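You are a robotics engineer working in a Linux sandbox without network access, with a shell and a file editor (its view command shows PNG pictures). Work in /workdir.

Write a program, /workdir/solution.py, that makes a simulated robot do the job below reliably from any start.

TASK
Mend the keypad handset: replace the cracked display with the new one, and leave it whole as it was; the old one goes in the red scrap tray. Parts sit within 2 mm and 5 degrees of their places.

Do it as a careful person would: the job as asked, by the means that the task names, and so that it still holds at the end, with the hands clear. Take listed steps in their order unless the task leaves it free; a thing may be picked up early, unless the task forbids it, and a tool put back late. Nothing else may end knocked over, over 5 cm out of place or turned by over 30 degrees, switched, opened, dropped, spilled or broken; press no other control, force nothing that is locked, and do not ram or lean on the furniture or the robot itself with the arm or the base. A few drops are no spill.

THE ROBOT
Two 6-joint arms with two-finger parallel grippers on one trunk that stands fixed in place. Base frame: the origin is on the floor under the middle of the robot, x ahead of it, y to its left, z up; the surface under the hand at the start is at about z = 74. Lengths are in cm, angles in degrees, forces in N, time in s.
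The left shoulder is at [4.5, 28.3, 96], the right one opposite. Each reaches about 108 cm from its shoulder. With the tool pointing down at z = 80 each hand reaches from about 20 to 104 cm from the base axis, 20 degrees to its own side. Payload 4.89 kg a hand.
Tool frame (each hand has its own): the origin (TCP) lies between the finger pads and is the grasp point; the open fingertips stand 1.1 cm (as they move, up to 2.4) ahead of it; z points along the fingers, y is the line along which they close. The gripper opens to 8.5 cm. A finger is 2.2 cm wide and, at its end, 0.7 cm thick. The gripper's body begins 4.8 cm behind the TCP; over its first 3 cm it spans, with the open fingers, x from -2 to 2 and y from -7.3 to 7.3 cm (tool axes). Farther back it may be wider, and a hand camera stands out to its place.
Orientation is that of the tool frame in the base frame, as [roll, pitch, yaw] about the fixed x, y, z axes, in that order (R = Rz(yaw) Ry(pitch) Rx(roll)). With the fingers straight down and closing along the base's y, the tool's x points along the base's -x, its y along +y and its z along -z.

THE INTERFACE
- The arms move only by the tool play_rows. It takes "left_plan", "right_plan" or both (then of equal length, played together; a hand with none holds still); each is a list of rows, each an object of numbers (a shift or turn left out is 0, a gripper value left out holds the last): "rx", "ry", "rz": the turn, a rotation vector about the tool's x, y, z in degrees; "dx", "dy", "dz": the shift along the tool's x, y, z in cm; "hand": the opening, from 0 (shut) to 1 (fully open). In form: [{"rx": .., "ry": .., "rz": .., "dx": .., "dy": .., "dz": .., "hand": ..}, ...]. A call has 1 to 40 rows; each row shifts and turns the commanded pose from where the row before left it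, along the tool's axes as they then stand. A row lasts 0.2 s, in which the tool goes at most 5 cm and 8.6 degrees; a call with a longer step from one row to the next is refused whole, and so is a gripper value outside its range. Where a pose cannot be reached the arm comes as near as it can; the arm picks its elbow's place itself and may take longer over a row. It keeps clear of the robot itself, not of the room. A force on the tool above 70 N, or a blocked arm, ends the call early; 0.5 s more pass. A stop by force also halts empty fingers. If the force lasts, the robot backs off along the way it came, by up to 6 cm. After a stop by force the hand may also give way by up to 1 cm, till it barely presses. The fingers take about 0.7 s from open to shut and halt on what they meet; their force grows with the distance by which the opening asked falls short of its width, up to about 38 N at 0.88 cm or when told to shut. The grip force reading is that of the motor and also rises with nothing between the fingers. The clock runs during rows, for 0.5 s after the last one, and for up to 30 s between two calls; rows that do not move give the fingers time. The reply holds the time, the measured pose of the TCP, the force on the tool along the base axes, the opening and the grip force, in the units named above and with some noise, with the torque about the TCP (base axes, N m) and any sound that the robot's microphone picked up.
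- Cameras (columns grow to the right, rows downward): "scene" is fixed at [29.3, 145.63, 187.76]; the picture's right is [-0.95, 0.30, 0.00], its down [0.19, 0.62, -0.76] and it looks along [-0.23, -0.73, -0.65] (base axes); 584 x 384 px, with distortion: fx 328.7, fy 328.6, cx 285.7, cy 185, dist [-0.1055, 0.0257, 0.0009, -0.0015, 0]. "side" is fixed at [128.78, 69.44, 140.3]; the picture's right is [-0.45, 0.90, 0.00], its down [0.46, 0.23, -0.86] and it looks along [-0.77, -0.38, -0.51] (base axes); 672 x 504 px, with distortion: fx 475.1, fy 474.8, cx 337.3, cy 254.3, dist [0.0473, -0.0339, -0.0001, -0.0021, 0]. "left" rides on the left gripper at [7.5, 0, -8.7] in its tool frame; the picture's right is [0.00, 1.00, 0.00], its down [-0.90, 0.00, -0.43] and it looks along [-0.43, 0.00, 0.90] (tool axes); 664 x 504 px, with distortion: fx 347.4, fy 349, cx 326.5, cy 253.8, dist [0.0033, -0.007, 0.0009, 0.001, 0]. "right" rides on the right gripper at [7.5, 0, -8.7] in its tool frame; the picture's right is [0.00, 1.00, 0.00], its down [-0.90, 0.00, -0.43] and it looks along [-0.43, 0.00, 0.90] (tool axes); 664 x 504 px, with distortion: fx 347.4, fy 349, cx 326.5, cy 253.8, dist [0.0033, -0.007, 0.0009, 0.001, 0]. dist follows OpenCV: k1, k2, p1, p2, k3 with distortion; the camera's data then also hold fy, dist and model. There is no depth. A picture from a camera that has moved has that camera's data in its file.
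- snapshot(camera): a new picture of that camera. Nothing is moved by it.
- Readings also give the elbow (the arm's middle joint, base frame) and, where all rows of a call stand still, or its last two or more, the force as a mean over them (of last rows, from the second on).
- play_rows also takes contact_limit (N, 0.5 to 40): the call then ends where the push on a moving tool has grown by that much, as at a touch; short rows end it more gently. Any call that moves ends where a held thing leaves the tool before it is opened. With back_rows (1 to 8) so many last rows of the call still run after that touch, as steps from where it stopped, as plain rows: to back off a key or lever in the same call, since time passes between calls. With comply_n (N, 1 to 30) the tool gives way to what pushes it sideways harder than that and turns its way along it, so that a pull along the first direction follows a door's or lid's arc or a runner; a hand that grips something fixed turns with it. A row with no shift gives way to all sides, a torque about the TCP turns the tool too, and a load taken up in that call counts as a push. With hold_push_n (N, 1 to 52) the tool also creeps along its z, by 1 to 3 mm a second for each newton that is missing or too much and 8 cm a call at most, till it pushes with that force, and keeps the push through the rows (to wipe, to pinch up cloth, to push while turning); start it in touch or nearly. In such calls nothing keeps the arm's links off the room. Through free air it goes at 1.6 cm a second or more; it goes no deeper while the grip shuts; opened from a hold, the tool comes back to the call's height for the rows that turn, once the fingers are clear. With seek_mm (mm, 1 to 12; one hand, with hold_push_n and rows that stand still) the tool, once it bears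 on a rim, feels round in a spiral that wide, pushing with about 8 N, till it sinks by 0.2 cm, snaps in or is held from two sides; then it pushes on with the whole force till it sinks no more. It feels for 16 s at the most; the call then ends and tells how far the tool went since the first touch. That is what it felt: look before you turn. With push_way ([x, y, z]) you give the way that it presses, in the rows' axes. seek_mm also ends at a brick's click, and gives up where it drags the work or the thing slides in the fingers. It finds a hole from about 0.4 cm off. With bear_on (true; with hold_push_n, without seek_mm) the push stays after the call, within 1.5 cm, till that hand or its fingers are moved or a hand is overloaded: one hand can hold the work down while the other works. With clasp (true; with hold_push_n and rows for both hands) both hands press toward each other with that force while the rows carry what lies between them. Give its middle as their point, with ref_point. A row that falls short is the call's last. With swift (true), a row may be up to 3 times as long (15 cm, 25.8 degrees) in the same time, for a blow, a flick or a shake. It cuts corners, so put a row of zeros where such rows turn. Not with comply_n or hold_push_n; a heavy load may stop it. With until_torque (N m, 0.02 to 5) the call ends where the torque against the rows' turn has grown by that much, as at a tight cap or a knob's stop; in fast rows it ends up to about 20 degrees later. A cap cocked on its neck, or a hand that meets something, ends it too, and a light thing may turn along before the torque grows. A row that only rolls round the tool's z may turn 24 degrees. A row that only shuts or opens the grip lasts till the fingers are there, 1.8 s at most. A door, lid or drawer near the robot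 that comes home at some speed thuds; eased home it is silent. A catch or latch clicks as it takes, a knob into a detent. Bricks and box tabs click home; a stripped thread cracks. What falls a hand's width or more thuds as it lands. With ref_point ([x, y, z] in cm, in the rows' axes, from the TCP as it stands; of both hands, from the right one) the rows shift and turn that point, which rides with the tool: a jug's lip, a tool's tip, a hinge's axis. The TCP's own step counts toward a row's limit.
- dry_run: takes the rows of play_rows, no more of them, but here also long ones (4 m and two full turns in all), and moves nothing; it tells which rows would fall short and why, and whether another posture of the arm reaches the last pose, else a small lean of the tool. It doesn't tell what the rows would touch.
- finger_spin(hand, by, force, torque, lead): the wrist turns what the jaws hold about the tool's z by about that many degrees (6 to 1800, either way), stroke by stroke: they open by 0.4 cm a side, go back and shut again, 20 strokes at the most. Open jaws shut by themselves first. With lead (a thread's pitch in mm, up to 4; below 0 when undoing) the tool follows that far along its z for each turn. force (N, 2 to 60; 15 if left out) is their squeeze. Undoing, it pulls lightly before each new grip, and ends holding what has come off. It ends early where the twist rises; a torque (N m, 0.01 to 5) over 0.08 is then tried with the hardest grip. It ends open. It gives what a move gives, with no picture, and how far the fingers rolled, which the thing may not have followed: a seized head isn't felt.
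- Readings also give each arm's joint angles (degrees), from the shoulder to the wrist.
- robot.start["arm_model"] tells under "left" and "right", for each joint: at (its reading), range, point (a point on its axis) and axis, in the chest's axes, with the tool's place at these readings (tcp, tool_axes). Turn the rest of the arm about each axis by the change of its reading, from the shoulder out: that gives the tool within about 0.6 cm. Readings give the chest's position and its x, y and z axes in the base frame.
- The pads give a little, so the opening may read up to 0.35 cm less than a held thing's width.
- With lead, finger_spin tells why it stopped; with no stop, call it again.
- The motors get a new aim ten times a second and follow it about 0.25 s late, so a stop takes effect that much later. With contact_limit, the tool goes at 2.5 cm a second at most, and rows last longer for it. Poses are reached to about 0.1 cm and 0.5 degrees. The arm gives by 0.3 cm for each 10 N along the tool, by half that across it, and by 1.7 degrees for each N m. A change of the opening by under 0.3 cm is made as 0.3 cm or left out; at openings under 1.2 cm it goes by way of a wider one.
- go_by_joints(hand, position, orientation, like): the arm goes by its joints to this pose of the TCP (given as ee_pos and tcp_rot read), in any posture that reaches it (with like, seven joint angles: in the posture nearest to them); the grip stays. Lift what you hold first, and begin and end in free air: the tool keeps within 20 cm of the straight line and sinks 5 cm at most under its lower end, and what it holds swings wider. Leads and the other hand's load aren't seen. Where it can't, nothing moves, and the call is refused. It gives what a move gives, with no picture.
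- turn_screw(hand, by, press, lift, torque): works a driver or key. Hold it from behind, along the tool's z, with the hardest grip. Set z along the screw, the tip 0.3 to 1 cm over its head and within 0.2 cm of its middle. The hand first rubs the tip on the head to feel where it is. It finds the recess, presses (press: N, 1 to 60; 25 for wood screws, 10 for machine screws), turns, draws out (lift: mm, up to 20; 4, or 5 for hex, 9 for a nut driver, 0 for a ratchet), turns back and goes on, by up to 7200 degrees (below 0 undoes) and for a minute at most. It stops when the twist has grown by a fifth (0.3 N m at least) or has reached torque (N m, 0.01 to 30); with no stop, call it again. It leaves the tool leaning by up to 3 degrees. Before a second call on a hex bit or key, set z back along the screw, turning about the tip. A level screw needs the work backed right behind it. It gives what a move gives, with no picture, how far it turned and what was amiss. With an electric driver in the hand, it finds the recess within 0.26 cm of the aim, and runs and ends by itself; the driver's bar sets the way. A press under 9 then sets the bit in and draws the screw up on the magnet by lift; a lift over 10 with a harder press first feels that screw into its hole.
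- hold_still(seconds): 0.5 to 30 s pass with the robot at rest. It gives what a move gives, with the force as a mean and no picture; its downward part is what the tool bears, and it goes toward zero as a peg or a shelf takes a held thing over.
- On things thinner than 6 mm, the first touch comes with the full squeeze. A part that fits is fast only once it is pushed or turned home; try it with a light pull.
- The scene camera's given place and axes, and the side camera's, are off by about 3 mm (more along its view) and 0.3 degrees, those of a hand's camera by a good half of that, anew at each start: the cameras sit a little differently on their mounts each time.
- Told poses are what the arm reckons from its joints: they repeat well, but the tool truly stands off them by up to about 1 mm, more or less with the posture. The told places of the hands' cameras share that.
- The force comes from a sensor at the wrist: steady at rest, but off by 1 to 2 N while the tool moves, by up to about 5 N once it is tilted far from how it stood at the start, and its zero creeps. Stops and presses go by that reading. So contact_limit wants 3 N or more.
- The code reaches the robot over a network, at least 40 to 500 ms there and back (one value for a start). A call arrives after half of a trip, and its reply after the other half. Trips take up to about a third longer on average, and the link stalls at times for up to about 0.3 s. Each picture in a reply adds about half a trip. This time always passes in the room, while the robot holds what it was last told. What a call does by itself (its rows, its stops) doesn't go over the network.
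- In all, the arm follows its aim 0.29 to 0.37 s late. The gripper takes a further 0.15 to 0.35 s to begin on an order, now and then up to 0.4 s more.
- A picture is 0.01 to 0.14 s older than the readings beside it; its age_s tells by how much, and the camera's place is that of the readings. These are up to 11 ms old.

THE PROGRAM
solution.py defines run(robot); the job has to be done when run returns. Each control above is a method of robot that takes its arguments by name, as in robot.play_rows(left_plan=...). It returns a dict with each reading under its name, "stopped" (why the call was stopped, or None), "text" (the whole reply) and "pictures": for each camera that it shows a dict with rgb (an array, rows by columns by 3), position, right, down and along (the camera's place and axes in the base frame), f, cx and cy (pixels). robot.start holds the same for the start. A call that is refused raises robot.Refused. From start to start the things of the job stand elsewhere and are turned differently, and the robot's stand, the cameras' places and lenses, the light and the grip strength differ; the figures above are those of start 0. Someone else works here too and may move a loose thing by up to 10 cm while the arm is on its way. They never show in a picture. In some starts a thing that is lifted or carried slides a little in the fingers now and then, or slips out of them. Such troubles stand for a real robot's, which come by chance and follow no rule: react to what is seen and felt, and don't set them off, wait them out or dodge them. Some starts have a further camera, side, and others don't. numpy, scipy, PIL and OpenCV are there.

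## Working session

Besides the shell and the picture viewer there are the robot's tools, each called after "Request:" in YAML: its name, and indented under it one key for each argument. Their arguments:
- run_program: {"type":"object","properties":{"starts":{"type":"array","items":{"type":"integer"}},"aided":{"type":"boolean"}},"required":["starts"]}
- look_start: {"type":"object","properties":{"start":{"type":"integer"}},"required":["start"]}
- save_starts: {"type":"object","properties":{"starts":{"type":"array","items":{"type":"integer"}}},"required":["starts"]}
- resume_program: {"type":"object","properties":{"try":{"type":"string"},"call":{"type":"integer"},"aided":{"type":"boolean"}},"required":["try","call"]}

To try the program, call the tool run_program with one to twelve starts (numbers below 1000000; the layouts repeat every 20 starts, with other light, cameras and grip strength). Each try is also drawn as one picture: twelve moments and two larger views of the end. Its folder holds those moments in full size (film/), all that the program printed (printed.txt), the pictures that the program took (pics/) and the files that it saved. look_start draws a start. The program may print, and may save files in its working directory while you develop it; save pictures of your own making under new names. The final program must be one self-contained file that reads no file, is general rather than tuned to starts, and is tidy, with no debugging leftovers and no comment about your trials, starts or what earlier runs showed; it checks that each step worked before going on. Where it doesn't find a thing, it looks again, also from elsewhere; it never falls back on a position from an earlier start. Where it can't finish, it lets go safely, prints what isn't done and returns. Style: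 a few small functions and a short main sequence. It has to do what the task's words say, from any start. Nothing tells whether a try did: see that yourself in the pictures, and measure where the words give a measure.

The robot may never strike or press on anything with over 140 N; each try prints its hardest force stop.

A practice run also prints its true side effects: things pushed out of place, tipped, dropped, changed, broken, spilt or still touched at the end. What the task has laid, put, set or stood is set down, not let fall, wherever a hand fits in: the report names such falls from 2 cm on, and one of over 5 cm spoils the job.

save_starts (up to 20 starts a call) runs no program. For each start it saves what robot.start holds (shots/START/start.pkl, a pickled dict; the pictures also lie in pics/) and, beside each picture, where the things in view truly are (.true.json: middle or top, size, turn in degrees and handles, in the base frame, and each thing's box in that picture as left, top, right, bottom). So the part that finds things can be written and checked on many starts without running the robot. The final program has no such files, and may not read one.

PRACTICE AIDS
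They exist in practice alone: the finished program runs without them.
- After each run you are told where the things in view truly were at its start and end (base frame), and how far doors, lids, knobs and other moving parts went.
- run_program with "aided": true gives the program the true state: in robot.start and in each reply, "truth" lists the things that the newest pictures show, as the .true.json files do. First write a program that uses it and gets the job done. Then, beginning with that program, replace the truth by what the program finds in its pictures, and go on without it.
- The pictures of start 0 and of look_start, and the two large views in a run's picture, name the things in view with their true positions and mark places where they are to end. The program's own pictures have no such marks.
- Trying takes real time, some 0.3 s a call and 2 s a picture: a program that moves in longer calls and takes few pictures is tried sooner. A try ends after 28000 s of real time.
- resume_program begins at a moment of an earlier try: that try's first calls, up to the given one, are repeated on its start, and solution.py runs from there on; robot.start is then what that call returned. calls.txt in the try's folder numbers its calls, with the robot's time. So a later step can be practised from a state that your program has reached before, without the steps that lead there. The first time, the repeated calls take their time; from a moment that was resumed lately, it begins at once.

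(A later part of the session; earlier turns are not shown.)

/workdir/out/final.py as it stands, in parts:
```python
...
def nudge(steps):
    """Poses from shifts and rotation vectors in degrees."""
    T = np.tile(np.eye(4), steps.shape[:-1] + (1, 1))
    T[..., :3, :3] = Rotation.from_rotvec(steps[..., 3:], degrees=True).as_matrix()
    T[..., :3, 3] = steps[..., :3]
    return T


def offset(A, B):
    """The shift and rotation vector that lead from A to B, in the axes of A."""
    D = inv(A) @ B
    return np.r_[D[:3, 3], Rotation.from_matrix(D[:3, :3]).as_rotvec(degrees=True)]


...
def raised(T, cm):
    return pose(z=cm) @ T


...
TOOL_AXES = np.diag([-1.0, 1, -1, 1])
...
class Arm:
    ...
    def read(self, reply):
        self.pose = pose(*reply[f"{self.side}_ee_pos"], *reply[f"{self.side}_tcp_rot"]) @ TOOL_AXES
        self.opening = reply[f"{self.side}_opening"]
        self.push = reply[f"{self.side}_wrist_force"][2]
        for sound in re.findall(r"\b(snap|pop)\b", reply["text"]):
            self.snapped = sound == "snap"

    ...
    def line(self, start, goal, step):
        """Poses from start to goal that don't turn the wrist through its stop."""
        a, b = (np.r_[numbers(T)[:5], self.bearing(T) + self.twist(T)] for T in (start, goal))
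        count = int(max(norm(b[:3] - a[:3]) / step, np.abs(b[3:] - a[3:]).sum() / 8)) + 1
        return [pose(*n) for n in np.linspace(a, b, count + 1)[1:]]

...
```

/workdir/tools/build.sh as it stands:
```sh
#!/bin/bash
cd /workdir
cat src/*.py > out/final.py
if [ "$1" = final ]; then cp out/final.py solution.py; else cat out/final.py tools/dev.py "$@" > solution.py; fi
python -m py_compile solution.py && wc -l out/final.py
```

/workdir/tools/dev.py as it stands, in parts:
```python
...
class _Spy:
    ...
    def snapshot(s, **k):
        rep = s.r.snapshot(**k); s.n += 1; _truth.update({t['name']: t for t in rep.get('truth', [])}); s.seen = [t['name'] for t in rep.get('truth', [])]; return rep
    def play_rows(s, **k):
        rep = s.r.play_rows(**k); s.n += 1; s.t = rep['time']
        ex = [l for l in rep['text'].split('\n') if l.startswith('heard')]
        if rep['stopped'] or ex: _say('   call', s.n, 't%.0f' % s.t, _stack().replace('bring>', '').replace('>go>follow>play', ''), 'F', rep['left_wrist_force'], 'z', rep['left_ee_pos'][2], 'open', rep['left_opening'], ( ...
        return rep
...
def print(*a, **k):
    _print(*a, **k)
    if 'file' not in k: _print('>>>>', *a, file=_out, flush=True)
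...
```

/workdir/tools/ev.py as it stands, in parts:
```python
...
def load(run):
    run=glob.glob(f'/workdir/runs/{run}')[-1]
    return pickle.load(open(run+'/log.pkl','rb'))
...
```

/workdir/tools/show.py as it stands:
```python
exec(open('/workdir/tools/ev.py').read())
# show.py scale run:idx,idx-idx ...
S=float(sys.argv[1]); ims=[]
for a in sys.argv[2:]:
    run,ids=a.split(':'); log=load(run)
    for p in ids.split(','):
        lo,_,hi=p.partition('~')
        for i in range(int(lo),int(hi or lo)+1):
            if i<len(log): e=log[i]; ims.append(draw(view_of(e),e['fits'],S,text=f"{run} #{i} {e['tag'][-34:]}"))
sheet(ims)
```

Request:
run_program:
  starts: [100,101,102,104,105,107,108,109]
  aided: true

```text
start 100: the program ran to its end; ended at 330 s after 232 calls; force stops 0; side effects: none; picture: runs/026_start100/film.png
truly, at the start (base frame, cm): new display middle [47.0, 4.7, 75.8], turned -105.0 degrees; inner frame middle [60.3, 4.1, 78.1], turned -135.0 degrees; key mat middle [58.3, 6.1, 78.7], turned -135.0 degrees; phone body middle [60.3, 4.0, 77.4], turned -135.0 degrees; front cover middle [60.3, 4.0, 78.2], turned -135.0 degrees; cracked display middle [62.4, 1.9, 77.9], turned -135.0 degrees; keypad scrap top [49.6, -9.1, 74.6], turned 142.0 degrees; leaflet middle [87.2, -11.4, 87.3], turned -132.0 degrees; display rest middle [47.0, 4.7, 74.9], turned -105.0 degrees; black charger middle [78.3, 36.3, 75.0], turned -40.0 degrees; red scrap tray middle [49.6, -9.1, 75.3], turned 142.0 degrees; boxed phone middle [89.0, 25.6, 74.8], turned -47.0 degrees
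truly, at the end (base frame, cm): new display middle [62.4, 1.9, 77.9], turned -135.0 degrees; inner frame middle [60.3, 4.0, 78.1], turned -135.0 degrees; key mat middle [58.3, 6.0, 78.7], turned -135.0 degrees; phone body middle [60.3, 4.0, 77.4], turned -135.0 degrees; front cover middle [60.3, 4.0, 78.2], turned -135.0 degrees; cracked display middle [49.5, -9.2, 74.8], turned -128.0 degrees; keypad scrap top [49.6, -9.1, 74.6], turned 142.0 degrees; display rest middle [47.0, 4.7, 74.9], turned -105.0 degrees; red scrap tray middle [49.6, -9.1, 75.3], turned 142.0 degrees; leaflet middle [87.2, -11.4, 87.3], turned -132.0 degrees; boxed phone middle [89.0, 25.6, 74.8], turned -47.0 degrees; black charger middle [78.3, 36.3, 75.0], turned -40.0 degrees
truly, parts that move: brown mailer right inner wall turns from 90 (shut) to 0 (open) degrees: 0 at the start, 0 to 0 on the way, 0 at the end; brown mailer right wall top turns from 90 (shut) to 0 (open) degrees: 0 at the start, 0 to 0 on the way, 0 at the end; brown mailer right outer wall turns from 90 (shut) to 0 (open) degrees: -0 at the start, -0 to -0 on the way, -0 at the end; brown mailer right front ear turns from 90 (shut) to 0 (open) degrees: -0 at the start, -0 to -0 on the way, -0 at the end; brown mailer right back ear turns from 90 (shut) to 0 (open) degrees: 0 at the start, 0 to 0 on the way, 0 at the end
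The handset is mended.
calls 232 pictures 80 time 329.5

start 101: the program ran to its end; ended at 381 s after 270 calls; force stops 0; side effects: none; picture: runs/026_start101/film.png
truly, at the start (base frame, cm): new display middle [44.3, 4.2, 75.8], turned -160.0 degrees; inner frame middle [56.7, 0.5, 78.1], turned -135.0 degrees; key mat middle [54.7, 2.5, 78.7], turned -135.0 degrees; phone body middle [56.8, 0.5, 77.4], turned -135.0 degrees; front cover middle [56.8, 0.5, 78.2], turned -135.0 degrees; cracked display middle [58.9, -1.6, 77.9], turned -135.0 degrees; keypad scrap top [43.3, -13.9, 74.6], turned 46.0 degrees; black charger middle [74.8, 32.8, 75.0], turned -40.0 degrees; leaflet middle [83.9, -13.8, 87.3], turned -141.0 degrees; display rest middle [44.3, 4.2, 74.9], turned -160.0 degrees; boxed phone middle [85.4, 22.0, 74.8], turned -47.0 degrees; red scrap tray middle [43.3, -13.9, 75.3], turned 46.0 degrees; brown mailer right inner wall middle [83.5, 39.3, 74.1], turned to 0.0 degrees (shut 90.0, open 0.0); brown mailer right wall top middle [86.0, 41.7, 74.1], turned to 0.0 degrees (shut 90.0, open 0.0)
truly, at the end (base frame, cm): new display middle [58.9, -1.6, 77.9], turned -135.0 degrees; inner frame middle [56.8, 0.5, 78.1], turned -135.0 degrees; key mat middle [54.8, 2.5, 78.7], turned -135.0 degrees; phone body middle [56.8, 0.5, 77.4], turned -135.0 degrees; front cover middle [56.8, 0.5, 78.2], turned -135.0 degrees; cracked display middle [43.6, -14.0, 74.8], turned -134.0 degrees; keypad scrap top [43.3, -13.9, 74.6], turned 46.0 degrees; display rest middle [44.3, 4.2, 74.9], turned -160.0 degrees; red scrap tray middle [43.3, -13.9, 75.3], turned 46.0 degrees; leaflet middle [83.9, -13.8, 87.3], turned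 -141.0 degrees; boxed phone middle [85.4, 22.0, 74.8], turned -47.0 degrees; black charger middle [74.8, 32.8, 75.0], turned -40.0 degrees
truly, parts that move: brown mailer right inner wall turns from 90 (shut) to 0 (open) degrees: 0 at the start, 0 to 0 on the way, 0 at the end; brown mailer right wall top turns from 90 (shut) to 0 (open) degrees: 0 at the start, 0 to 0 on the way, 0 at the end; brown mailer right outer wall turns from 90 (shut) to 0 (open) degrees: -0 at the start, -0 to -0 on the way, -0 at the end; brown mailer right front ear turns from 90 (shut) to 0 (open) degrees: -0 at the start, -0 to -0 on the way, -0 at the end; brown mailer right back ear turns from 90 (shut) to 0 (open) degrees: 0 at the start, 0 to 0 on the way, 0 at the end
key mat: stopped in row 6 (left hand): the held thing left the tool; the commanded pose is now the measured one
key mat: it isn't where it was
The handset is mended.
calls 270 pictures 93 time 380.8

start 102: the program ran to its end; ended at 310 s after 231 calls; force stops 0; side effects: none; picture: runs/026_start102/film.png
truly, at the start (base frame, cm): new display middle [42.8, 3.6, 75.8], turned -106.0 degrees; inner frame middle [63.8, 7.6, 78.1], turned -135.0 degrees; key mat middle [61.8, 9.6, 78.7], turned -135.0 degrees; phone body middle [63.9, 7.6, 77.4], turned -135.0 degrees; front cover middle [63.9, 7.6, 78.2], turned -135.0 degrees; cracked display middle [66.0, 5.4, 77.9], turned -135.0 degrees; keypad scrap top [60.3, -5.9, 74.6], turned -59.0 degrees; red scrap tray middle [60.3, -5.9, 75.3], turned -59.0 degrees; display rest middle [42.8, 3.6, 74.9], turned -106.0 degrees; leaflet middle [88.0, -12.7, 87.3], turned -140.0 degrees
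truly, at the end (base frame, cm): new display middle [66.0, 5.4, 77.9], turned -135.0 degrees; inner frame middle [63.8, 7.6, 78.1], turned -135.0 degrees; key mat middle [61.9, 9.6, 78.7], turned -135.0 degrees; phone body middle [63.9, 7.6, 77.4], turned -135.0 degrees; front cover middle [63.9, 7.6, 78.2], turned -135.0 degrees; cracked display middle [60.2, -5.7, 74.8], turned -149.0 degrees; keypad scrap top [60.3, -5.9, 74.6], turned -59.0 degrees; red scrap tray middle [60.3, -5.9, 75.3], turned -59.0 degrees; display rest middle [42.8, 3.6, 74.9], turned -106.0 degrees; leaflet middle [88.0, -12.7, 87.3], turned -140.0 degrees; boxed phone middle [92.5, 29.1, 74.8], turned -47.0 degrees; black charger middle [81.9, 39.9, 75.0], turned -40.0 degrees
truly, parts that move: brown mailer right inner wall turns from 90 (shut) to 0 (open) degrees: 0 at the start, 0 to 0 on the way, 0 at the end; brown mailer right wall top turns from 90 (shut) to 0 (open) degrees: 0 at the start, 0 to 0 on the way, 0 at the end; brown mailer right outer wall turns from 90 (shut) to 0 (open) degrees: -0 at the start, -0 to -0 on the way, -0 at the end; brown mailer right front ear turns from 90 (shut) to 0 (open) degrees: -0 at the start, -0 to -0 on the way, -0 at the end; brown mailer right back ear turns from 90 (shut) to 0 (open) degrees: 0 at the start, 0 to 0 on the way, 0 at the end
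The handset is mended.
calls 231 pictures 81 time 309.8

start 104: the program ran to its end; ended at 334 s after 267 calls; force stops 0; side effects: none; picture: runs/026_start104/film.png
truly, at the start (base frame, cm): new display middle [38.5, -1.9, 75.8], turned -151.0 degrees; key mat middle [58.3, 6.1, 78.7], turned -135.0 degrees; phone body middle [60.3, 4.0, 77.4], turned -135.0 degrees; front cover middle [60.3, 4.0, 78.2], turned -135.0 degrees; cracked display middle [62.4, 1.9, 77.9], turned -135.0 degrees; keypad scrap top [54.8, -5.8, 74.6], turned 179.0 degrees; leaflet middle [86.2, -14.3, 87.3], turned -131.0 degrees; black charger middle [78.3, 36.3, 75.0], turned -40.0 degrees; brown mailer right inner wall middle [87.0, 42.8, 74.1], turned to 0.0 degrees (shut 90.0, open 0.0); brown mailer right wall top middle [89.5, 45.3, 74.1], turned to 0.0 degrees (shut 90.0, open 0.0); boxed phone middle [89.0, 25.6, 74.8], turned -47.0 degrees; red scrap tray middle [54.8, -5.8, 75.3], turned 179.0 degrees; brown mailer right front ear middle [86.9, 54.7, 74.1], turned to -0.0 degrees (shut 90.0, open 0.0); brown mailer right outer wall middle [92.0, 47.8, 74.1], turned to -0.0 degrees (shut 90.0, open 0.0); brown mailer right back ear middle [98.9, 42.7, 74.1], turned to 0.0 degrees (shut 90.0, open 0.0)
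truly, at the end (base frame, cm): new display middle [62.5, 1.9, 77.9], turned -135.0 degrees; inner frame middle [60.3, 4.1, 78.1], turned -135.0 degrees; key mat middle [58.3, 6.1, 78.7], turned -135.0 degrees; phone body middle [60.3, 4.0, 77.4], turned -135.0 degrees; front cover middle [60.3, 4.0, 78.2], turned -135.0 degrees; cracked display middle [54.7, -5.8, 74.8], turned 179.0 degrees; keypad scrap top [54.8, -5.8, 74.6], turned 179.0 degrees; red scrap tray middle [54.8, -5.8, 75.3], turned 179.0 degrees; display rest middle [38.5, -1.9, 74.9], turned -151.0 degrees; leaflet middle [86.2, -14.3, 87.3], turned -131.0 degrees
truly, parts that move: brown mailer right inner wall turns from 90 (shut) to 0 (open) degrees: 0 at the start, 0 to 0 on the way, 0 at the end; brown mailer right wall top turns from 90 (shut) to 0 (open) degrees: 0 at the start, 0 to 0 on the way, 0 at the end; brown mailer right front ear turns from 90 (shut) to 0 (open) degrees: -0 at the start, -0 to -0 on the way, -0 at the end; brown mailer right outer wall turns from 90 (shut) to 0 (open) degrees: -0 at the start, -0 to -0 on the way, -0 at the end; brown mailer right back ear turns from 90 (shut) to 0 (open) degrees: 0 at the start, 0 to 0 on the way, 0 at the end; brown mailer right lid wing turns from 90 (shut) to 0 (open) degrees: 0 at the start, 0 to 0 on the way, 0 at the end
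front cover: it isn't where it was
The handset is mended.
calls 267 pictures 95 time 333.9

start 105: the program ran to its end; ended at 337 s after 236 calls; force stops 0; side effects: none; picture: runs/026_start105/film.png
truly, at the start (base frame, cm): new display middle [45.3, 4.6, 75.8], turned -113.0 degrees; inner frame middle [63.8, 7.6, 78.1], turned -135.0 degrees; key mat middle [61.8, 9.6, 78.7], turned -135.0 degrees; phone body middle [63.9, 7.6, 77.4], turned -135.0 degrees; front cover middle [63.9, 7.6, 78.2], turned -135.0 degrees; cracked display middle [66.0, 5.4, 77.9], turned -135.0 degrees; keypad scrap top [52.0, -5.6, 74.6], turned 56.0 degrees; leaflet middle [82.2, -13.0, 87.3], turned -138.0 degrees; red scrap tray middle [52.0, -5.6, 75.3], turned 56.0 degrees; display rest middle [45.3, 4.6, 74.9], turned -113.0 degrees; black charger middle [81.9, 39.9, 75.0], turned -40.0 degrees
truly, at the end (base frame, cm): new display middle [66.0, 5.4, 77.9], turned -135.0 degrees; inner frame middle [63.8, 7.6, 78.1], turned -135.0 degrees; key mat middle [61.8, 9.6, 78.7], turned -135.0 degrees; phone body middle [63.9, 7.6, 77.4], turned -135.0 degrees; front cover middle [63.9, 7.6, 78.2], turned -135.0 degrees; cracked display middle [52.0, -5.7, 74.8], turned -124.0 degrees; keypad scrap top [52.0, -5.6, 74.6], turned 56.0 degrees; red scrap tray middle [52.0, -5.6, 75.3], turned 56.0 degrees; display rest middle [45.3, 4.6, 74.9], turned -113.0 degrees; leaflet middle [82.2, -13.0, 87.3], turned -138.0 degrees; boxed phone middle [92.5, 29.1, 74.8], turned -47.0 degrees; black charger middle [81.9, 39.9, 75.0], turned -40.0 degrees
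truly, parts that move: brown mailer right inner wall turns from 90 (shut) to 0 (open) degrees: 0 at the start, 0 to 0 on the way, 0 at the end; brown mailer right wall top turns from 90 (shut) to 0 (open) degrees: 0 at the start, 0 to 0 on the way, 0 at the end; brown mailer right outer wall turns from 90 (shut) to 0 (open) degrees: -0 at the start, -0 to -0 on the way, -0 at the end; brown mailer right front ear turns from 90 (shut) to 0 (open) degrees: -0 at the start, -0 to -0 on the way, -0 at the end; brown mailer right back ear turns from 90 (shut) to 0 (open) degrees: 0 at the start, 0 to 0 on the way, 0 at the end
The handset is mended.
calls 236 pictures 82 time 337.0

start 107: the program ran to its end; ended at 336 s after 219 calls; force stops 1, the hardest at 70 N; side effects: none; picture: runs/026_start107/film.png
truly, at the start (base frame, cm): new display middle [33.6, -8.2, 75.8], turned -67.0 degrees; key mat middle [41.9, 10.5, 78.7], turned -90.0 degrees; phone body middle [44.8, 10.5, 77.4], turned -90.0 degrees; front cover middle [44.8, 10.5, 78.2], turned -90.0 degrees; cracked display middle [47.8, 10.5, 77.9], turned -90.0 degrees; keypad scrap top [52.1, 0.6, 74.6], turned -18.0 degrees; boxed phone middle [49.8, 46.0, 74.8], turned -2.0 degrees; leaflet middle [75.1, 7.8, 87.3], turned -96.0 degrees; brown mailer right lid wing middle [53.4, 65.9, 74.1], turned to 0.0 degrees (shut 90.0, open 0.0); red scrap tray middle [52.1, 0.6, 75.3], turned -18.0 degrees; leaflet middle [78.2, 77.0, 87.3], turned -90.0 degrees; brown mailer right inner wall middle [36.3, 56.8, 74.1], turned to 0.0 degrees (shut 90.0, open 0.0); brown mailer tuck flap middle [61.5, 77.0, 74.1], turned to -0.0 degrees (shut 90.0, open 0.0)
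truly, at the end (base frame, cm): new display middle [47.8, 10.5, 77.9], turned -90.0 degrees; inner frame middle [44.7, 10.5, 78.1], turned -90.0 degrees; key mat middle [41.9, 10.5, 78.7], turned -90.0 degrees; phone body middle [44.8, 10.5, 77.4], turned -90.0 degrees; front cover middle [44.8, 10.5, 78.2], turned -90.0 degrees; cracked display middle [51.9, 0.9, 74.8], turned -108.0 degrees; keypad scrap top [52.1, 0.6, 74.6], turned -18.0 degrees; red scrap tray middle [52.1, 0.6, 75.3], turned -18.0 degrees; display rest middle [33.6, -8.2, 74.9], turned -67.0 degrees; leaflet middle [75.1, 7.8, 87.3], turned -96.0 degrees; boxed phone middle [49.8, 46.0, 74.8], turned -2.0 degrees
truly, parts that move: brown mailer right lid wing turns from 90 (shut) to 0 (open) degrees: 0 at the start, 0 to 0 on the way, 0 at the end; brown mailer right inner wall turns from 90 (shut) to 0 (open) degrees: 0 at the start, 0 to 0 on the way, 0 at the end; brown mailer tuck flap turns from 90 (shut) to 0 (open) degrees: -0 at the start, -0 to -0 on the way, -0 at the end; brown mailer right outer wall turns from 90 (shut) to 0 (open) degrees: -0 at the start, -0 to -0 on the way, -0 at the end; brown mailer right front ear turns from 90 (shut) to 0 (open) degrees: -0 at the start, -0 to -0 on the way, -0 at the end
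front cover: stopped in row 29 (left hand): the held thing left the tool; the commanded pose is now the measured one
new display: stopped in row 5 (left hand): the force on the tool passed its limit at 70 N (the readings are from after the stop); the commanded pose is now the measured one
The handset is mended.
calls 219 pictures 76 time 335.5

start 108: the program ran to its end; ended at 305 s after 241 calls; force stops 0; side effects: none; picture: runs/026_start108/film.png
truly, at the start (base frame, cm): new display middle [52.0, 2.3, 75.8], turned -127.0 degrees; inner frame middle [67.4, 11.1, 78.1], turned -135.0 degrees; key mat middle [65.3, 13.1, 78.7], turned -135.0 degrees; phone body middle [67.4, 11.1, 77.4], turned -135.0 degrees; front cover middle [67.4, 11.1, 78.2], turned -135.0 degrees; cracked display middle [69.5, 9.0, 77.9], turned -135.0 degrees; keypad scrap top [65.5, -1.1, 74.6], turned 38.0 degrees; black charger middle [85.4, 43.4, 75.0], turned -40.0 degrees; leaflet middle [87.9, -9.8, 87.3], turned -129.0 degrees; red scrap tray middle [65.5, -1.1, 75.3], turned 38.0 degrees; display rest middle [52.0, 2.3, 74.9], turned -127.0 degrees; brown mailer right inner wall middle [94.1, 49.9, 74.1], turned to 0.0 degrees (shut 90.0, open 0.0); boxed phone middle [96.0, 32.6, 74.8], turned -47.0 degrees
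truly, at the end (base frame, cm): new display middle [69.5, 8.9, 77.9], turned -135.0 degrees; inner frame middle [67.4, 11.1, 78.1], turned -135.0 degrees; key mat middle [65.4, 13.2, 78.7], turned -136.0 degrees; phone body middle [67.4, 11.1, 77.4], turned -135.0 degrees; front cover middle [67.4, 11.1, 78.2], turned -135.0 degrees; cracked display middle [65.3, -1.1, 74.8], turned -142.0 degrees; keypad scrap top [65.5, -1.1, 74.6], turned 38.0 degrees; red scrap tray middle [65.5, -1.1, 75.3], turned 38.0 degrees; display rest middle [52.0, 2.3, 74.9], turned -127.0 degrees; leaflet middle [87.9, -9.8, 87.3], turned -129.0 degrees; boxed phone middle [96.0, 32.6, 74.8], turned -47.0 degrees; black charger middle [85.4, 43.4, 75.0], turned -40.0 degrees
truly, parts that move: brown mailer right inner wall turns from 90 (shut) to 0 (open) degrees: 0 at the start, 0 to 0 on the way, 0 at the end; brown mailer right wall top turns from 90 (shut) to 0 (open) degrees: 0 at the start, 0 to 0 on the way, 0 at the end; brown mailer right outer wall turns from 90 (shut) to 0 (open) degrees: -0 at the start, -0 to -0 on the way, -0 at the end; brown mailer right front ear turns from 90 (shut) to 0 (open) degrees: -0 at the start, -0 to -0 on the way, -0 at the end
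The handset is mended.
calls 241 pictures 85 time 304.9

start 109: the program ran to its end; ended at 304 s after 231 calls; force stops 0; side effects: none; picture: runs/026_start109/film.png
truly, at the start (base frame, cm): new display middle [43.8, 0.5, 75.8], turned -149.0 degrees; inner frame middle [60.3, 4.1, 78.1], turned -135.0 degrees; key mat middle [58.3, 6.1, 78.7], turned -135.0 degrees; phone body middle [60.3, 4.0, 77.4], turned -135.0 degrees; front cover middle [60.3, 4.0, 78.2], turned -135.0 degrees; cracked display middle [62.4, 1.9, 77.9], turned -135.0 degrees; keypad scrap top [52.8, -8.1, 74.6], turned -21.0 degrees; red scrap tray middle [52.8, -8.1, 75.3], turned -21.0 degrees; leaflet middle [81.6, -18.9, 87.3], turned -137.0 degrees; black charger middle [78.3, 36.3, 75.0], turned -40.0 degrees; display rest middle [43.8, 0.5, 74.9], turned -149.0 degrees; brown mailer right inner wall middle [87.0, 42.8, 74.1], turned to 0.0 degrees (shut 90.0, open 0.0); boxed phone middle [89.0, 25.6, 74.8], turned -47.0 degrees; brown mailer right wall top middle [89.5, 45.3, 74.1], turned to 0.0 degrees (shut 90.0, open 0.0)
truly, at the end (base frame, cm): new display middle [62.4, 1.9, 77.9], turned -135.0 degrees; inner frame middle [60.3, 4.0, 78.1], turned -135.0 degrees; key mat middle [58.3, 6.0, 78.7], turned -136.0 degrees; phone body middle [60.3, 4.0, 77.4], turned -135.0 degrees; front cover middle [60.3, 4.0, 78.2], turned -135.0 degrees; cracked display middle [53.1, -7.8, 74.8], turned -111.0 degrees; keypad scrap top [52.8, -8.1, 74.6], turned -21.0 degrees; red scrap tray middle [52.8, -8.1, 75.3], turned -21.0 degrees; display rest middle [43.8, 0.5, 74.9], turned -149.0 degrees; leaflet middle [81.6, -18.9, 87.3], turned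 -137.0 degrees; boxed phone middle [89.0, 25.6, 74.8], turned -47.0 degrees; black charger middle [78.3, 36.3, 75.0], turned -40.0 degrees
truly, parts that move: brown mailer right inner wall turns from 90 (shut) to 0 (open) degrees: 0 at the start, 0 to 0 on the way, 0 at the end; brown mailer right wall top turns from 90 (shut) to 0 (open) degrees: 0 at the start, 0 to 0 on the way, 0 at the end; brown mailer right outer wall turns from 90 (shut) to 0 (open) degrees: -0 at the start, -0 to -0 on the way, -0 at the end; brown mailer right front ear turns from 90 (shut) to 0 (open) degrees: -0 at the start, -0 to -0 on the way, -0 at the end
The handset is mended.
calls 231 pictures 80 time 304.4
```

```bash
cd /workdir && grep -n -B14 -A8 "passed its limit" runs/026_start107/dev.txt | sed 's/  */ /g' | cut -c1-190; echo; grep -n -B3 -A4 "left the tool" runs/026_start107/dev.txt | sed 's/  */ /g' | cut -c1-190
```

```text
47-#35 c96 throw_out>scrap>set_down>held cracked display q 0.98/0.89 at [ 7.17 -9.79 -2.38 0.15 -0.08 -17.61] err [0.01 0.02 0.01 0.19] 
48-#36 c98 throw_out>scrap>set_down>held cracked display q 0.98/0.89 at [ 7.12 -9.77 -3.01 -0.31 0.1 -17.6 ] err [ 0.05 0.05 -0.02 0.19] 
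49-#37 c99 throw_out>scrap>tray_stays scrap tray q 1.00/0.80 at [ 7.34 -9.85 -3.42 0. -0.01 -107.72] err [ 0.04 0.03 -0.03 -179.93] 
50-#38 c105 throw_out>find>search cracked display q 1.00/0.93 at [ 7.18 -9.56 -3.07 -0.21 0.1 -17.58] err [ 0.01 0.05 -0.08 0.21] 
51-#39 c106 throw_out>is_scrapped>tray_stays scrap tray q 1.00/0.99 at [ 7.35 -9.85 -3.42 0. -0.01 -107.75] err [ 0.05 0.02 -0.04 -179.96] 
52-#40 c108 fit_in>find>search new display q 1.00/0.96 at [-11.07 -18.77 -2.05 0.19 0.09 23.23] err [ 0.04 -0.02 -0.06 0.02] 
53- grip new display [-0. 0. 2.31 0. 0. 0. ] 3.8 5.0 0.1s
54-#41 c112 fit_in>pick>approach>lying new display q 1.00/0.95 at [-11.07 -18.76 -2.02 -0.02 -0.12 23.16] err [ 0.04 -0.01 -0.03 -0.05] 
55-#42 c114 fit_in>pick>approach>lying new display q 1.00/0.94 at [-11.08 -18.75 -2. -0.03 0.04 23.19] err [ 0.03 0. -0.02 -0.02] 
56-#43 c117 fit_in>pick>held new display q 1.00/0.88 at [-11.11 -18.72 -0.99 0.04 -0.04 23.2 ] err [ 0.02 0.04 -0. -0.01] 
57-#44 c120 fit_in>seat>carry>held new display q 1.00/0.90 seat [ 0.24 0.24 1.11 -0.15 0.25 -0.08] err [ 0.02 0.05 -0.01 -0.29] 
58-#45 c122 fit_in>seat>align>held new display q 1.00/0.89 seat [-0.05 -0.05 0.96 -0.14 0.26 -0.03] err [ 0.03 -0.03 -0.06 -0.24] 
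59-#46 c124 fit_in>seat>align>held new display q 1.00/0.89 seat [-0. -0.03 0.6 0.08 -0.43 -0.04] err [ 0.07 -0.01 -0.01 -0.25] tilt 1/0 
60- call 125 t197 fit_in>seat>steer>feel F [0.5, -3.8, 1.9] z 80.46 open 2.55 row 5 : the force on the tool passed its
61:>>>> new display: stopped in row 5 (left hand): the force on the tool passed its limit at 70 N (the readings are from after the stop); the commanded pose is now the measured one
62-#47 c129 fit_in>find>search new display q 1.00/0.95 seat [ 0.04 -0.06 -0. -0.33 0.01 -0.16] err [ 0.02 -0.04 -0.02 -0.37] 
63-#48 c131 fit_in>find>search inner frame q 0.92/1.00 at [ 5.03 11.07 -3.43 -0.05 0.27 0.05] err [-0.05 -0.03 -0.05 -0.16] 
64- grip inner frame [-0. 0. 2.28 -0. 0. 0. ] 4.9 6.1 0.1s
65-#49 c135 fit_in>pick>approach>lying inner frame q 0.91/1.00 at [ 5.12 11.08 -3.44 -0.04 0.55 0.07] err [ 0.04 -0.01 -0.05 -0.14] 
66-#50 c137 fit_in>pick>approach>lying inner frame q 0.91/0.99 at [ 5.13 11.1 -3.4 -0.06 0.48 0.08] err [ 0.05 0. -0.02 -0.13] 
67-#51 c140 fit_in>pick>held inner frame q 1.00/0.98 at [ 5.04 11.15 -2.36 0.06 -0.03 0.25] err [-0.04 0.05 0.02 0.04] 
68-#52 c143 fit_in>seat>carry>held inner frame q 0.99/0.90 seat [-0.1 0.13 1.74 0.07 -0.05 0.01] err [-0.07 0.06 0.02 -0.2 ] 
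69-#53 c145 fit_in>seat>align>held inner frame q 1.00/0.91 seat [ 0.13 0.02 1.54 0.06 -0.08 0.04] err [-0.04 0.05 0.03 -0.17] 

13- call 25 t46 set_aside>pick F [0.0, 0.2, -0.6] z 81.57 open 5.59 heard: pop
14-#10 c26 set_aside>pick>held front cover q 1.00/0.99 seat [ 0.01 -0.02 1.7 -0.06 0.14 0. ] err [-0.01 0. -0.01 -0.21] 
15- spot front cover [-9. 17. 0.] 0.3s
16: call 28 t54 set_aside>put_aside>carry F [0.4, -0.3, 0.3] z 80.07 open 4.74 row 29 : the held thing left the tool; t
17:>>>> front cover: stopped in row 29 (left hand): the held thing left the tool; the commanded pose is now the measured one
18-#11 c32 set_aside>find>search front cover q 0.98/1.00 at [ -9.06 17.1 -3.45 -0.79 -0.02 -47.48] err [-0.05 0.03 -0.06 -0.69] 
19-#12 c34 set_aside>find>search key mat q 1.00/1.00 seat [-0.01 -0.03 -0.04 0.19 0.43 0.19] err [-0. 0.01 -0.05 -0.02] 
20- grip key mat [-0. 0. 2.49 0. 0. -0. ] 3.76 5.0 0.1s
21-#13 c38 set_aside>pick>approach>lying key mat q 1.00/1.00 seat [-0.01 -0.02 -0.04 -0.04 0.75 0.14] err [-0. 0.02 -0.06 -0.07] 
```

```bash
cd /workdir && cat > solution.py <<'EOF'
def run(robot):
    print("\n".join(l for l in robot.start["text"].split("\n") if not l.startswith(("right", "chest"))))
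    r = robot.snapshot(camera="left")
    print([(t["name"], t["centre"], t["tilt"]) for t in r["truth"] if "display" in t["name"]])
    r = robot.hold_still(seconds=1)
    print(r["left_opening"], r["left_grasp_force"], r["left_wrist_force"], r["left_ee_pos"])
EOF
python tools/show.py 0.8 026_start107:44~47; sed -n '120,129p' runs/026_start107/calls.txt
```

```text
120 191.8 s snapshot
121 193.3 s play_rows
122 193.6 s snapshot
123 195.1 s play_rows
124 195.4 s snapshot
125 197.3 s play_rows
126 199.0 s play_rows
127 200.7 s play_rows
128 202.2 s play_rows
129 202.5 s snapshot
```

Request:
resume_program:
  try: "026_start107"
  call: 125
  aided: true

```text
start 107: the program ran to its end; ended at 199 s after 2 calls; force stops 1, the hardest at 70 N; side effects: keypad display is still touched; picture: runs/027_start107/film.png
truly, at the start (base frame, cm): new display middle [33.6, -8.2, 75.8], turned -67.0 degrees; key mat middle [41.9, 10.5, 78.7], turned -90.0 degrees; phone body middle [44.8, 10.5, 77.4], turned -90.0 degrees; front cover middle [44.8, 10.5, 78.2], turned -90.0 degrees; cracked display middle [47.8, 10.5, 77.9], turned -90.0 degrees; keypad scrap top [52.1, 0.6, 74.6], turned -18.0 degrees; boxed phone middle [49.8, 46.0, 74.8], turned -2.0 degrees; leaflet middle [75.1, 7.8, 87.3], turned -96.0 degrees; brown mailer right lid wing middle [53.4, 65.9, 74.1], turned to 0.0 degrees (shut 90.0, open 0.0); red scrap tray middle [52.1, 0.6, 75.3], turned -18.0 degrees; leaflet middle [78.2, 77.0, 87.3], turned -90.0 degrees; brown mailer right inner wall middle [36.3, 56.8, 74.1], turned to 0.0 degrees (shut 90.0, open 0.0); brown mailer tuck flap middle [61.5, 77.0, 74.1], turned to -0.0 degrees (shut 90.0, open 0.0)
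truly, at the end (base frame, cm): new display middle [47.8, 10.5, 77.9], turned -90.0 degrees; inner frame middle [49.9, 21.6, 74.6], turned -90.0 degrees; key mat middle [31.8, 16.7, 74.5], turned -90.0 degrees; phone body middle [44.8, 10.5, 77.4], turned -90.0 degrees; front cover middle [35.8, 27.6, 74.8], turned -137.0 degrees; cracked display middle [51.9, 0.9, 74.8], turned -108.0 degrees; keypad scrap top [52.1, 0.6, 74.6], turned -18.0 degrees; red scrap tray middle [52.1, 0.6, 75.3], turned -18.0 degrees; display rest middle [33.6, -8.2, 74.9], turned -67.0 degrees; leaflet middle [75.1, 7.8, 87.3], turned -96.0 degrees; boxed phone middle [49.8, 46.0, 74.8], turned -2.0 degrees
truly, parts that move: brown mailer right lid wing turns from 90 (shut) to 0 (open) degrees: 0 at the start, 0 to 0 on the way, 0 at the end; brown mailer right inner wall turns from 90 (shut) to 0 (open) degrees: 0 at the start, 0 to 0 on the way, 0 at the end; brown mailer tuck flap turns from 90 (shut) to 0 (open) degrees: -0 at the start, -0 to -0 on the way, -0 at the end; brown mailer right outer wall turns from 90 (shut) to 0 (open) degrees: -0 at the start, -0 to -0 on the way, -0 at the end; brown mailer right front ear turns from 90 (shut) to 0 (open) degrees: -0 at the start, -0 to -0 on the way, -0 at the end
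time: 197.3
left_ee_pos: [47.85, 10.41, 80.46]
left_tcp_rot: [179.9, 0.6, -180.0]
left_wrist_force: [0.5, -3.8, 1.9]
left_ft_torque: [0.31, 0.04, 0.01]
left_opening: 2.55
left_grasp_force: 3.2
left_joint angles: [22.4, 22.4, 0.0, 119.2, 142.1, 90.4, 22.4]
left_elbow: [20.71, 35.2, 135.3]
left joints allow a turn about the tool's z of: [190.0, -150.0]
stops so far: 1, the hardest at 70 N
stopped in row 5 (left hand): the force on the tool passed its limit at 70 N (the readings are from after the stop); the commanded pose is now the measured one
[('new display', [47.8, 10.5, 77.8], 0), ('cracked display', [51.9, 0.9, 74.8], 0), ('display rest', [33.6, -8.2, 74.9], 0)]
3.15 0.1 [-0.2, 0.7, 4.3] [47.85, 10.51, 80.43]
```

View /workdir/out/a.png

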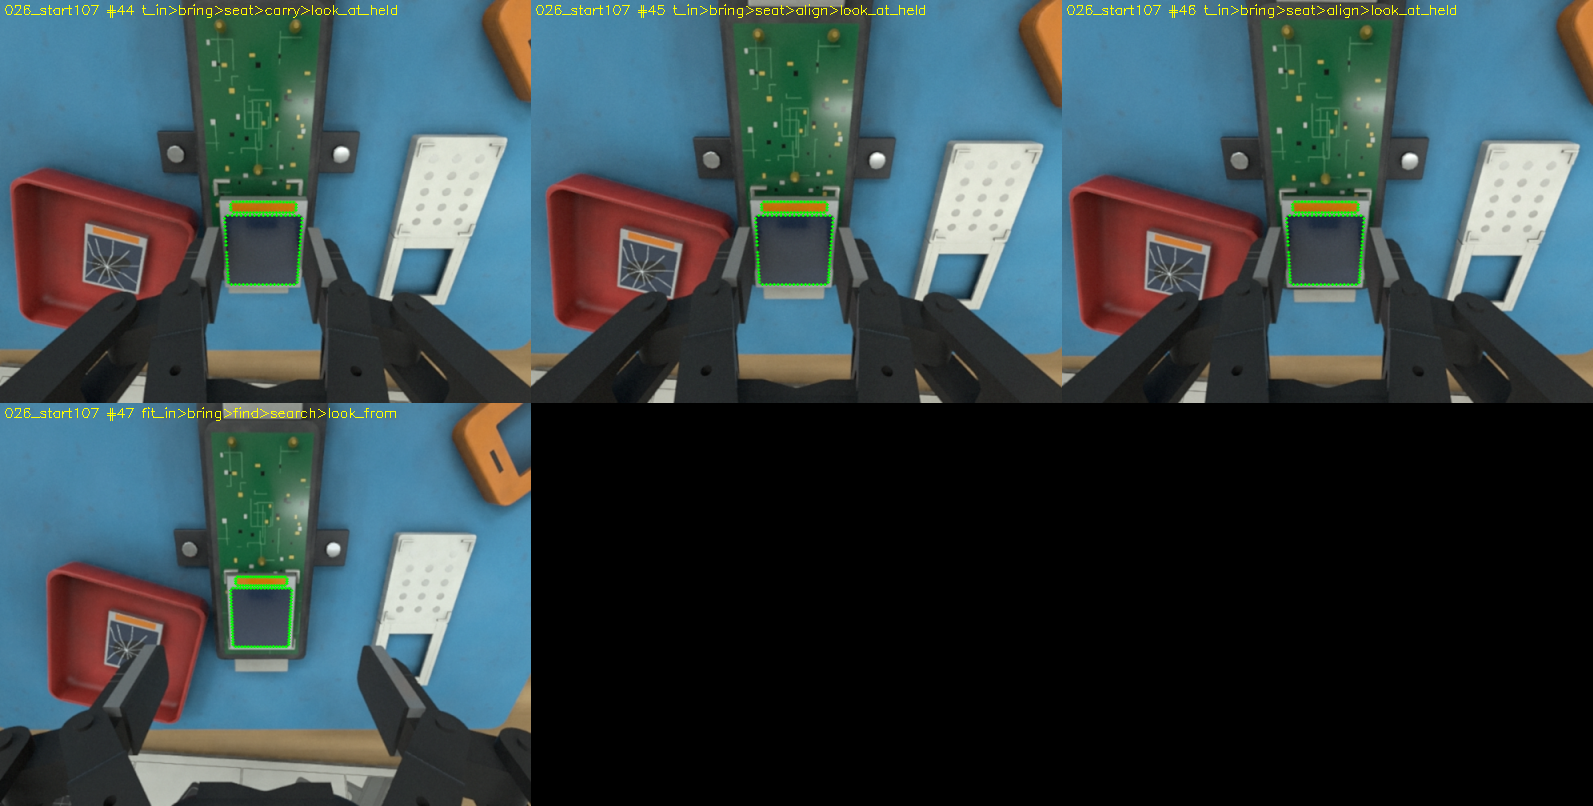

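```bash
cd /workdir && cat > solution.py <<'EOF'
def run(robot):
    def show(r): print(r["time"], r["left_ee_pos"][2], r["left_opening"], r["left_grasp_force"], r["left_wrist_force"], r["stopped"])
    show(robot.start)
    show(robot.play_rows(left_plan=[{"dz": 0.091}] * 11, contact_limit=4))
    show(robot.hold_still(seconds=0.5))
EOF
```

```text
(no output)
```

Request:
resume_program:
  try: "026_start107"
  call: 124

```text
start 107: the program ran to its end; ended at 199 s after 2 calls; force stops 0; side effects: keypad display is still touched; picture: runs/028_start107/film.png
truly, at the start (base frame, cm): new display middle [33.6, -8.2, 75.8], turned -67.0 degrees; key mat middle [41.9, 10.5, 78.7], turned -90.0 degrees; phone body middle [44.8, 10.5, 77.4], turned -90.0 degrees; front cover middle [44.8, 10.5, 78.2], turned -90.0 degrees; cracked display middle [47.8, 10.5, 77.9], turned -90.0 degrees; keypad scrap top [52.1, 0.6, 74.6], turned -18.0 degrees; boxed phone middle [49.8, 46.0, 74.8], turned -2.0 degrees; leaflet middle [75.1, 7.8, 87.3], turned -96.0 degrees; brown mailer right lid wing middle [53.4, 65.9, 74.1], turned to 0.0 degrees (shut 90.0, open 0.0); red scrap tray middle [52.1, 0.6, 75.3], turned -18.0 degrees; leaflet middle [78.2, 77.0, 87.3], turned -90.0 degrees; brown mailer right inner wall middle [36.3, 56.8, 74.1], turned to 0.0 degrees (shut 90.0, open 0.0); brown mailer tuck flap middle [61.5, 77.0, 74.1], turned to -0.0 degrees (shut 90.0, open 0.0)
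truly, at the end (base frame, cm): new display middle [47.8, 10.5, 77.9], turned -90.0 degrees; inner frame middle [49.9, 21.6, 74.6], turned -90.0 degrees; key mat middle [31.8, 16.7, 74.5], turned -90.0 degrees; phone body middle [44.8, 10.5, 77.4], turned -90.0 degrees; front cover middle [35.8, 27.6, 74.8], turned -137.0 degrees; cracked display middle [51.9, 0.9, 74.8], turned -108.0 degrees; keypad scrap top [52.1, 0.6, 74.6], turned -18.0 degrees; red scrap tray middle [52.1, 0.6, 75.3], turned -18.0 degrees; display rest middle [33.6, -8.2, 74.9], turned -67.0 degrees; leaflet middle [75.1, 7.8, 87.3], turned -96.0 degrees; boxed phone middle [49.8, 46.0, 74.8], turned -2.0 degrees
truly, parts that move: brown mailer right lid wing turns from 90 (shut) to 0 (open) degrees: 0 at the start, 0 to 0 on the way, 0 at the end; brown mailer right inner wall turns from 90 (shut) to 0 (open) degrees: 0 at the start, 0 to 0 on the way, 0 at the end; brown mailer tuck flap turns from 90 (shut) to 0 (open) degrees: -0 at the start, -0 to -0 on the way, -0 at the end; brown mailer right outer wall turns from 90 (shut) to 0 (open) degrees: -0 at the start, -0 to -0 on the way, -0 at the end; brown mailer right front ear turns from 90 (shut) to 0 (open) degrees: -0 at the start, -0 to -0 on the way, -0 at the end
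195.4 80.49 3.81 20.5 [-0.2, -0.3, 0.1] None
197.7 80.09 3.81 20.6 [0.2, -0.5, 1.3] stopped in row 7 (left hand): the force on the tool changed by as much as was asked; the commanded pose now lies on the row's line, as far along as the tool got
198.9 80.1 3.81 20.4 [0.3, -0.5, 0.8] None
```

```bash
cd /workdir && cat > out/rows.py <<'EOF'
exec(open('/workdir/tools/ev.py').read())
log=load('026_start107'); e=log[46]; T=e['fits'][0][1]
seat=T@inv(nudge(np.array([-0.,-0.03,0.6,0.08,-0.43,-0.04])))
aim=e['hand']; goal=raised(seat,-0.4)@inv(T)@aim
a=Arm.__new__(Arm); a.side='left'
leg=[aim]+a.line(aim,goal,0.1)
rows=[dict(zip(("dx","dy","dz","rx","ry","rz"),offset(p@TOOL_AXES,q@TOOL_AXES).round(5).tolist())) for p,q in zip(leg,leg[1:])]
open('/workdir/solution.py','w').write(f'''import time
def run(robot):
    def show(r): print(r["time"], r["left_ee_pos"][2], r["left_opening"], r["left_grasp_force"], r["left_wrist_force"], r["stopped"])
    time.sleep(0.1)
    show(robot.play_rows(left_plan={rows}, contact_limit=4))
''')
print(len(rows),rows[0])
EOF
python out/rows.py
```

```text
11 {'dx': -0.00057, 'dy': 0.00235, 'dz': 0.09096, 'rx': 0.00708, 'ry': 0.03914, 'rz': -0.0034}
```

Request:
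resume_program:
  try: "026_start107"
  call: 124

```text
start 107: the program ran to its end; ended at 198 s after 1 calls; force stops 0; side effects: keypad display is still touched; picture: runs/029_start107/film.png
truly, at the start (base frame, cm): new display middle [33.6, -8.2, 75.8], turned -67.0 degrees; key mat middle [41.9, 10.5, 78.7], turned -90.0 degrees; phone body middle [44.8, 10.5, 77.4], turned -90.0 degrees; front cover middle [44.8, 10.5, 78.2], turned -90.0 degrees; cracked display middle [47.8, 10.5, 77.9], turned -90.0 degrees; keypad scrap top [52.1, 0.6, 74.6], turned -18.0 degrees; boxed phone middle [49.8, 46.0, 74.8], turned -2.0 degrees; leaflet middle [75.1, 7.8, 87.3], turned -96.0 degrees; brown mailer right lid wing middle [53.4, 65.9, 74.1], turned to 0.0 degrees (shut 90.0, open 0.0); red scrap tray middle [52.1, 0.6, 75.3], turned -18.0 degrees; leaflet middle [78.2, 77.0, 87.3], turned -90.0 degrees; brown mailer right inner wall middle [36.3, 56.8, 74.1], turned to 0.0 degrees (shut 90.0, open 0.0); brown mailer tuck flap middle [61.5, 77.0, 74.1], turned to -0.0 degrees (shut 90.0, open 0.0)
truly, at the end (base frame, cm): new display middle [47.8, 10.5, 77.9], turned -90.0 degrees; inner frame middle [49.9, 21.6, 74.6], turned -90.0 degrees; key mat middle [31.8, 16.7, 74.5], turned -90.0 degrees; phone body middle [44.8, 10.5, 77.4], turned -90.0 degrees; front cover middle [35.8, 27.6, 74.8], turned -137.0 degrees; cracked display middle [51.9, 0.9, 74.8], turned -108.0 degrees; keypad scrap top [52.1, 0.6, 74.6], turned -18.0 degrees; red scrap tray middle [52.1, 0.6, 75.3], turned -18.0 degrees; display rest middle [33.6, -8.2, 74.9], turned -67.0 degrees; leaflet middle [75.1, 7.8, 87.3], turned -96.0 degrees; boxed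 phone middle [49.8, 46.0, 74.8], turned -2.0 degrees; black charger middle [34.7, 46.1, 75.0], turned 5.0 degrees
truly, parts that move: brown mailer right lid wing turns from 90 (shut) to 0 (open) degrees: 0 at the start, 0 to 0 on the way, 0 at the end; brown mailer right inner wall turns from 90 (shut) to 0 (open) degrees: 0 at the start, 0 to 0 on the way, 0 at the end; brown mailer tuck flap turns from 90 (shut) to 0 (open) degrees: -0 at the start, -0 to -0 on the way, -0 at the end
198.1 79.93 3.81 20.5 [-0.5, -0.1, 1.2] stopped in row 9 (left hand): the force on the tool changed by as much as was asked; the commanded pose now lies on the row's line, as far along as the tool got
```

```bash
cd /workdir && tools/build.sh final && cp -r src out/src_v26 && grep -n -i "truth\|open(\|pickle\|debug" solution.py; md5sum solution.py
```

```text
1105 out/final.py
632c504d439affd35dbec6f204d44a17  solution.py
```

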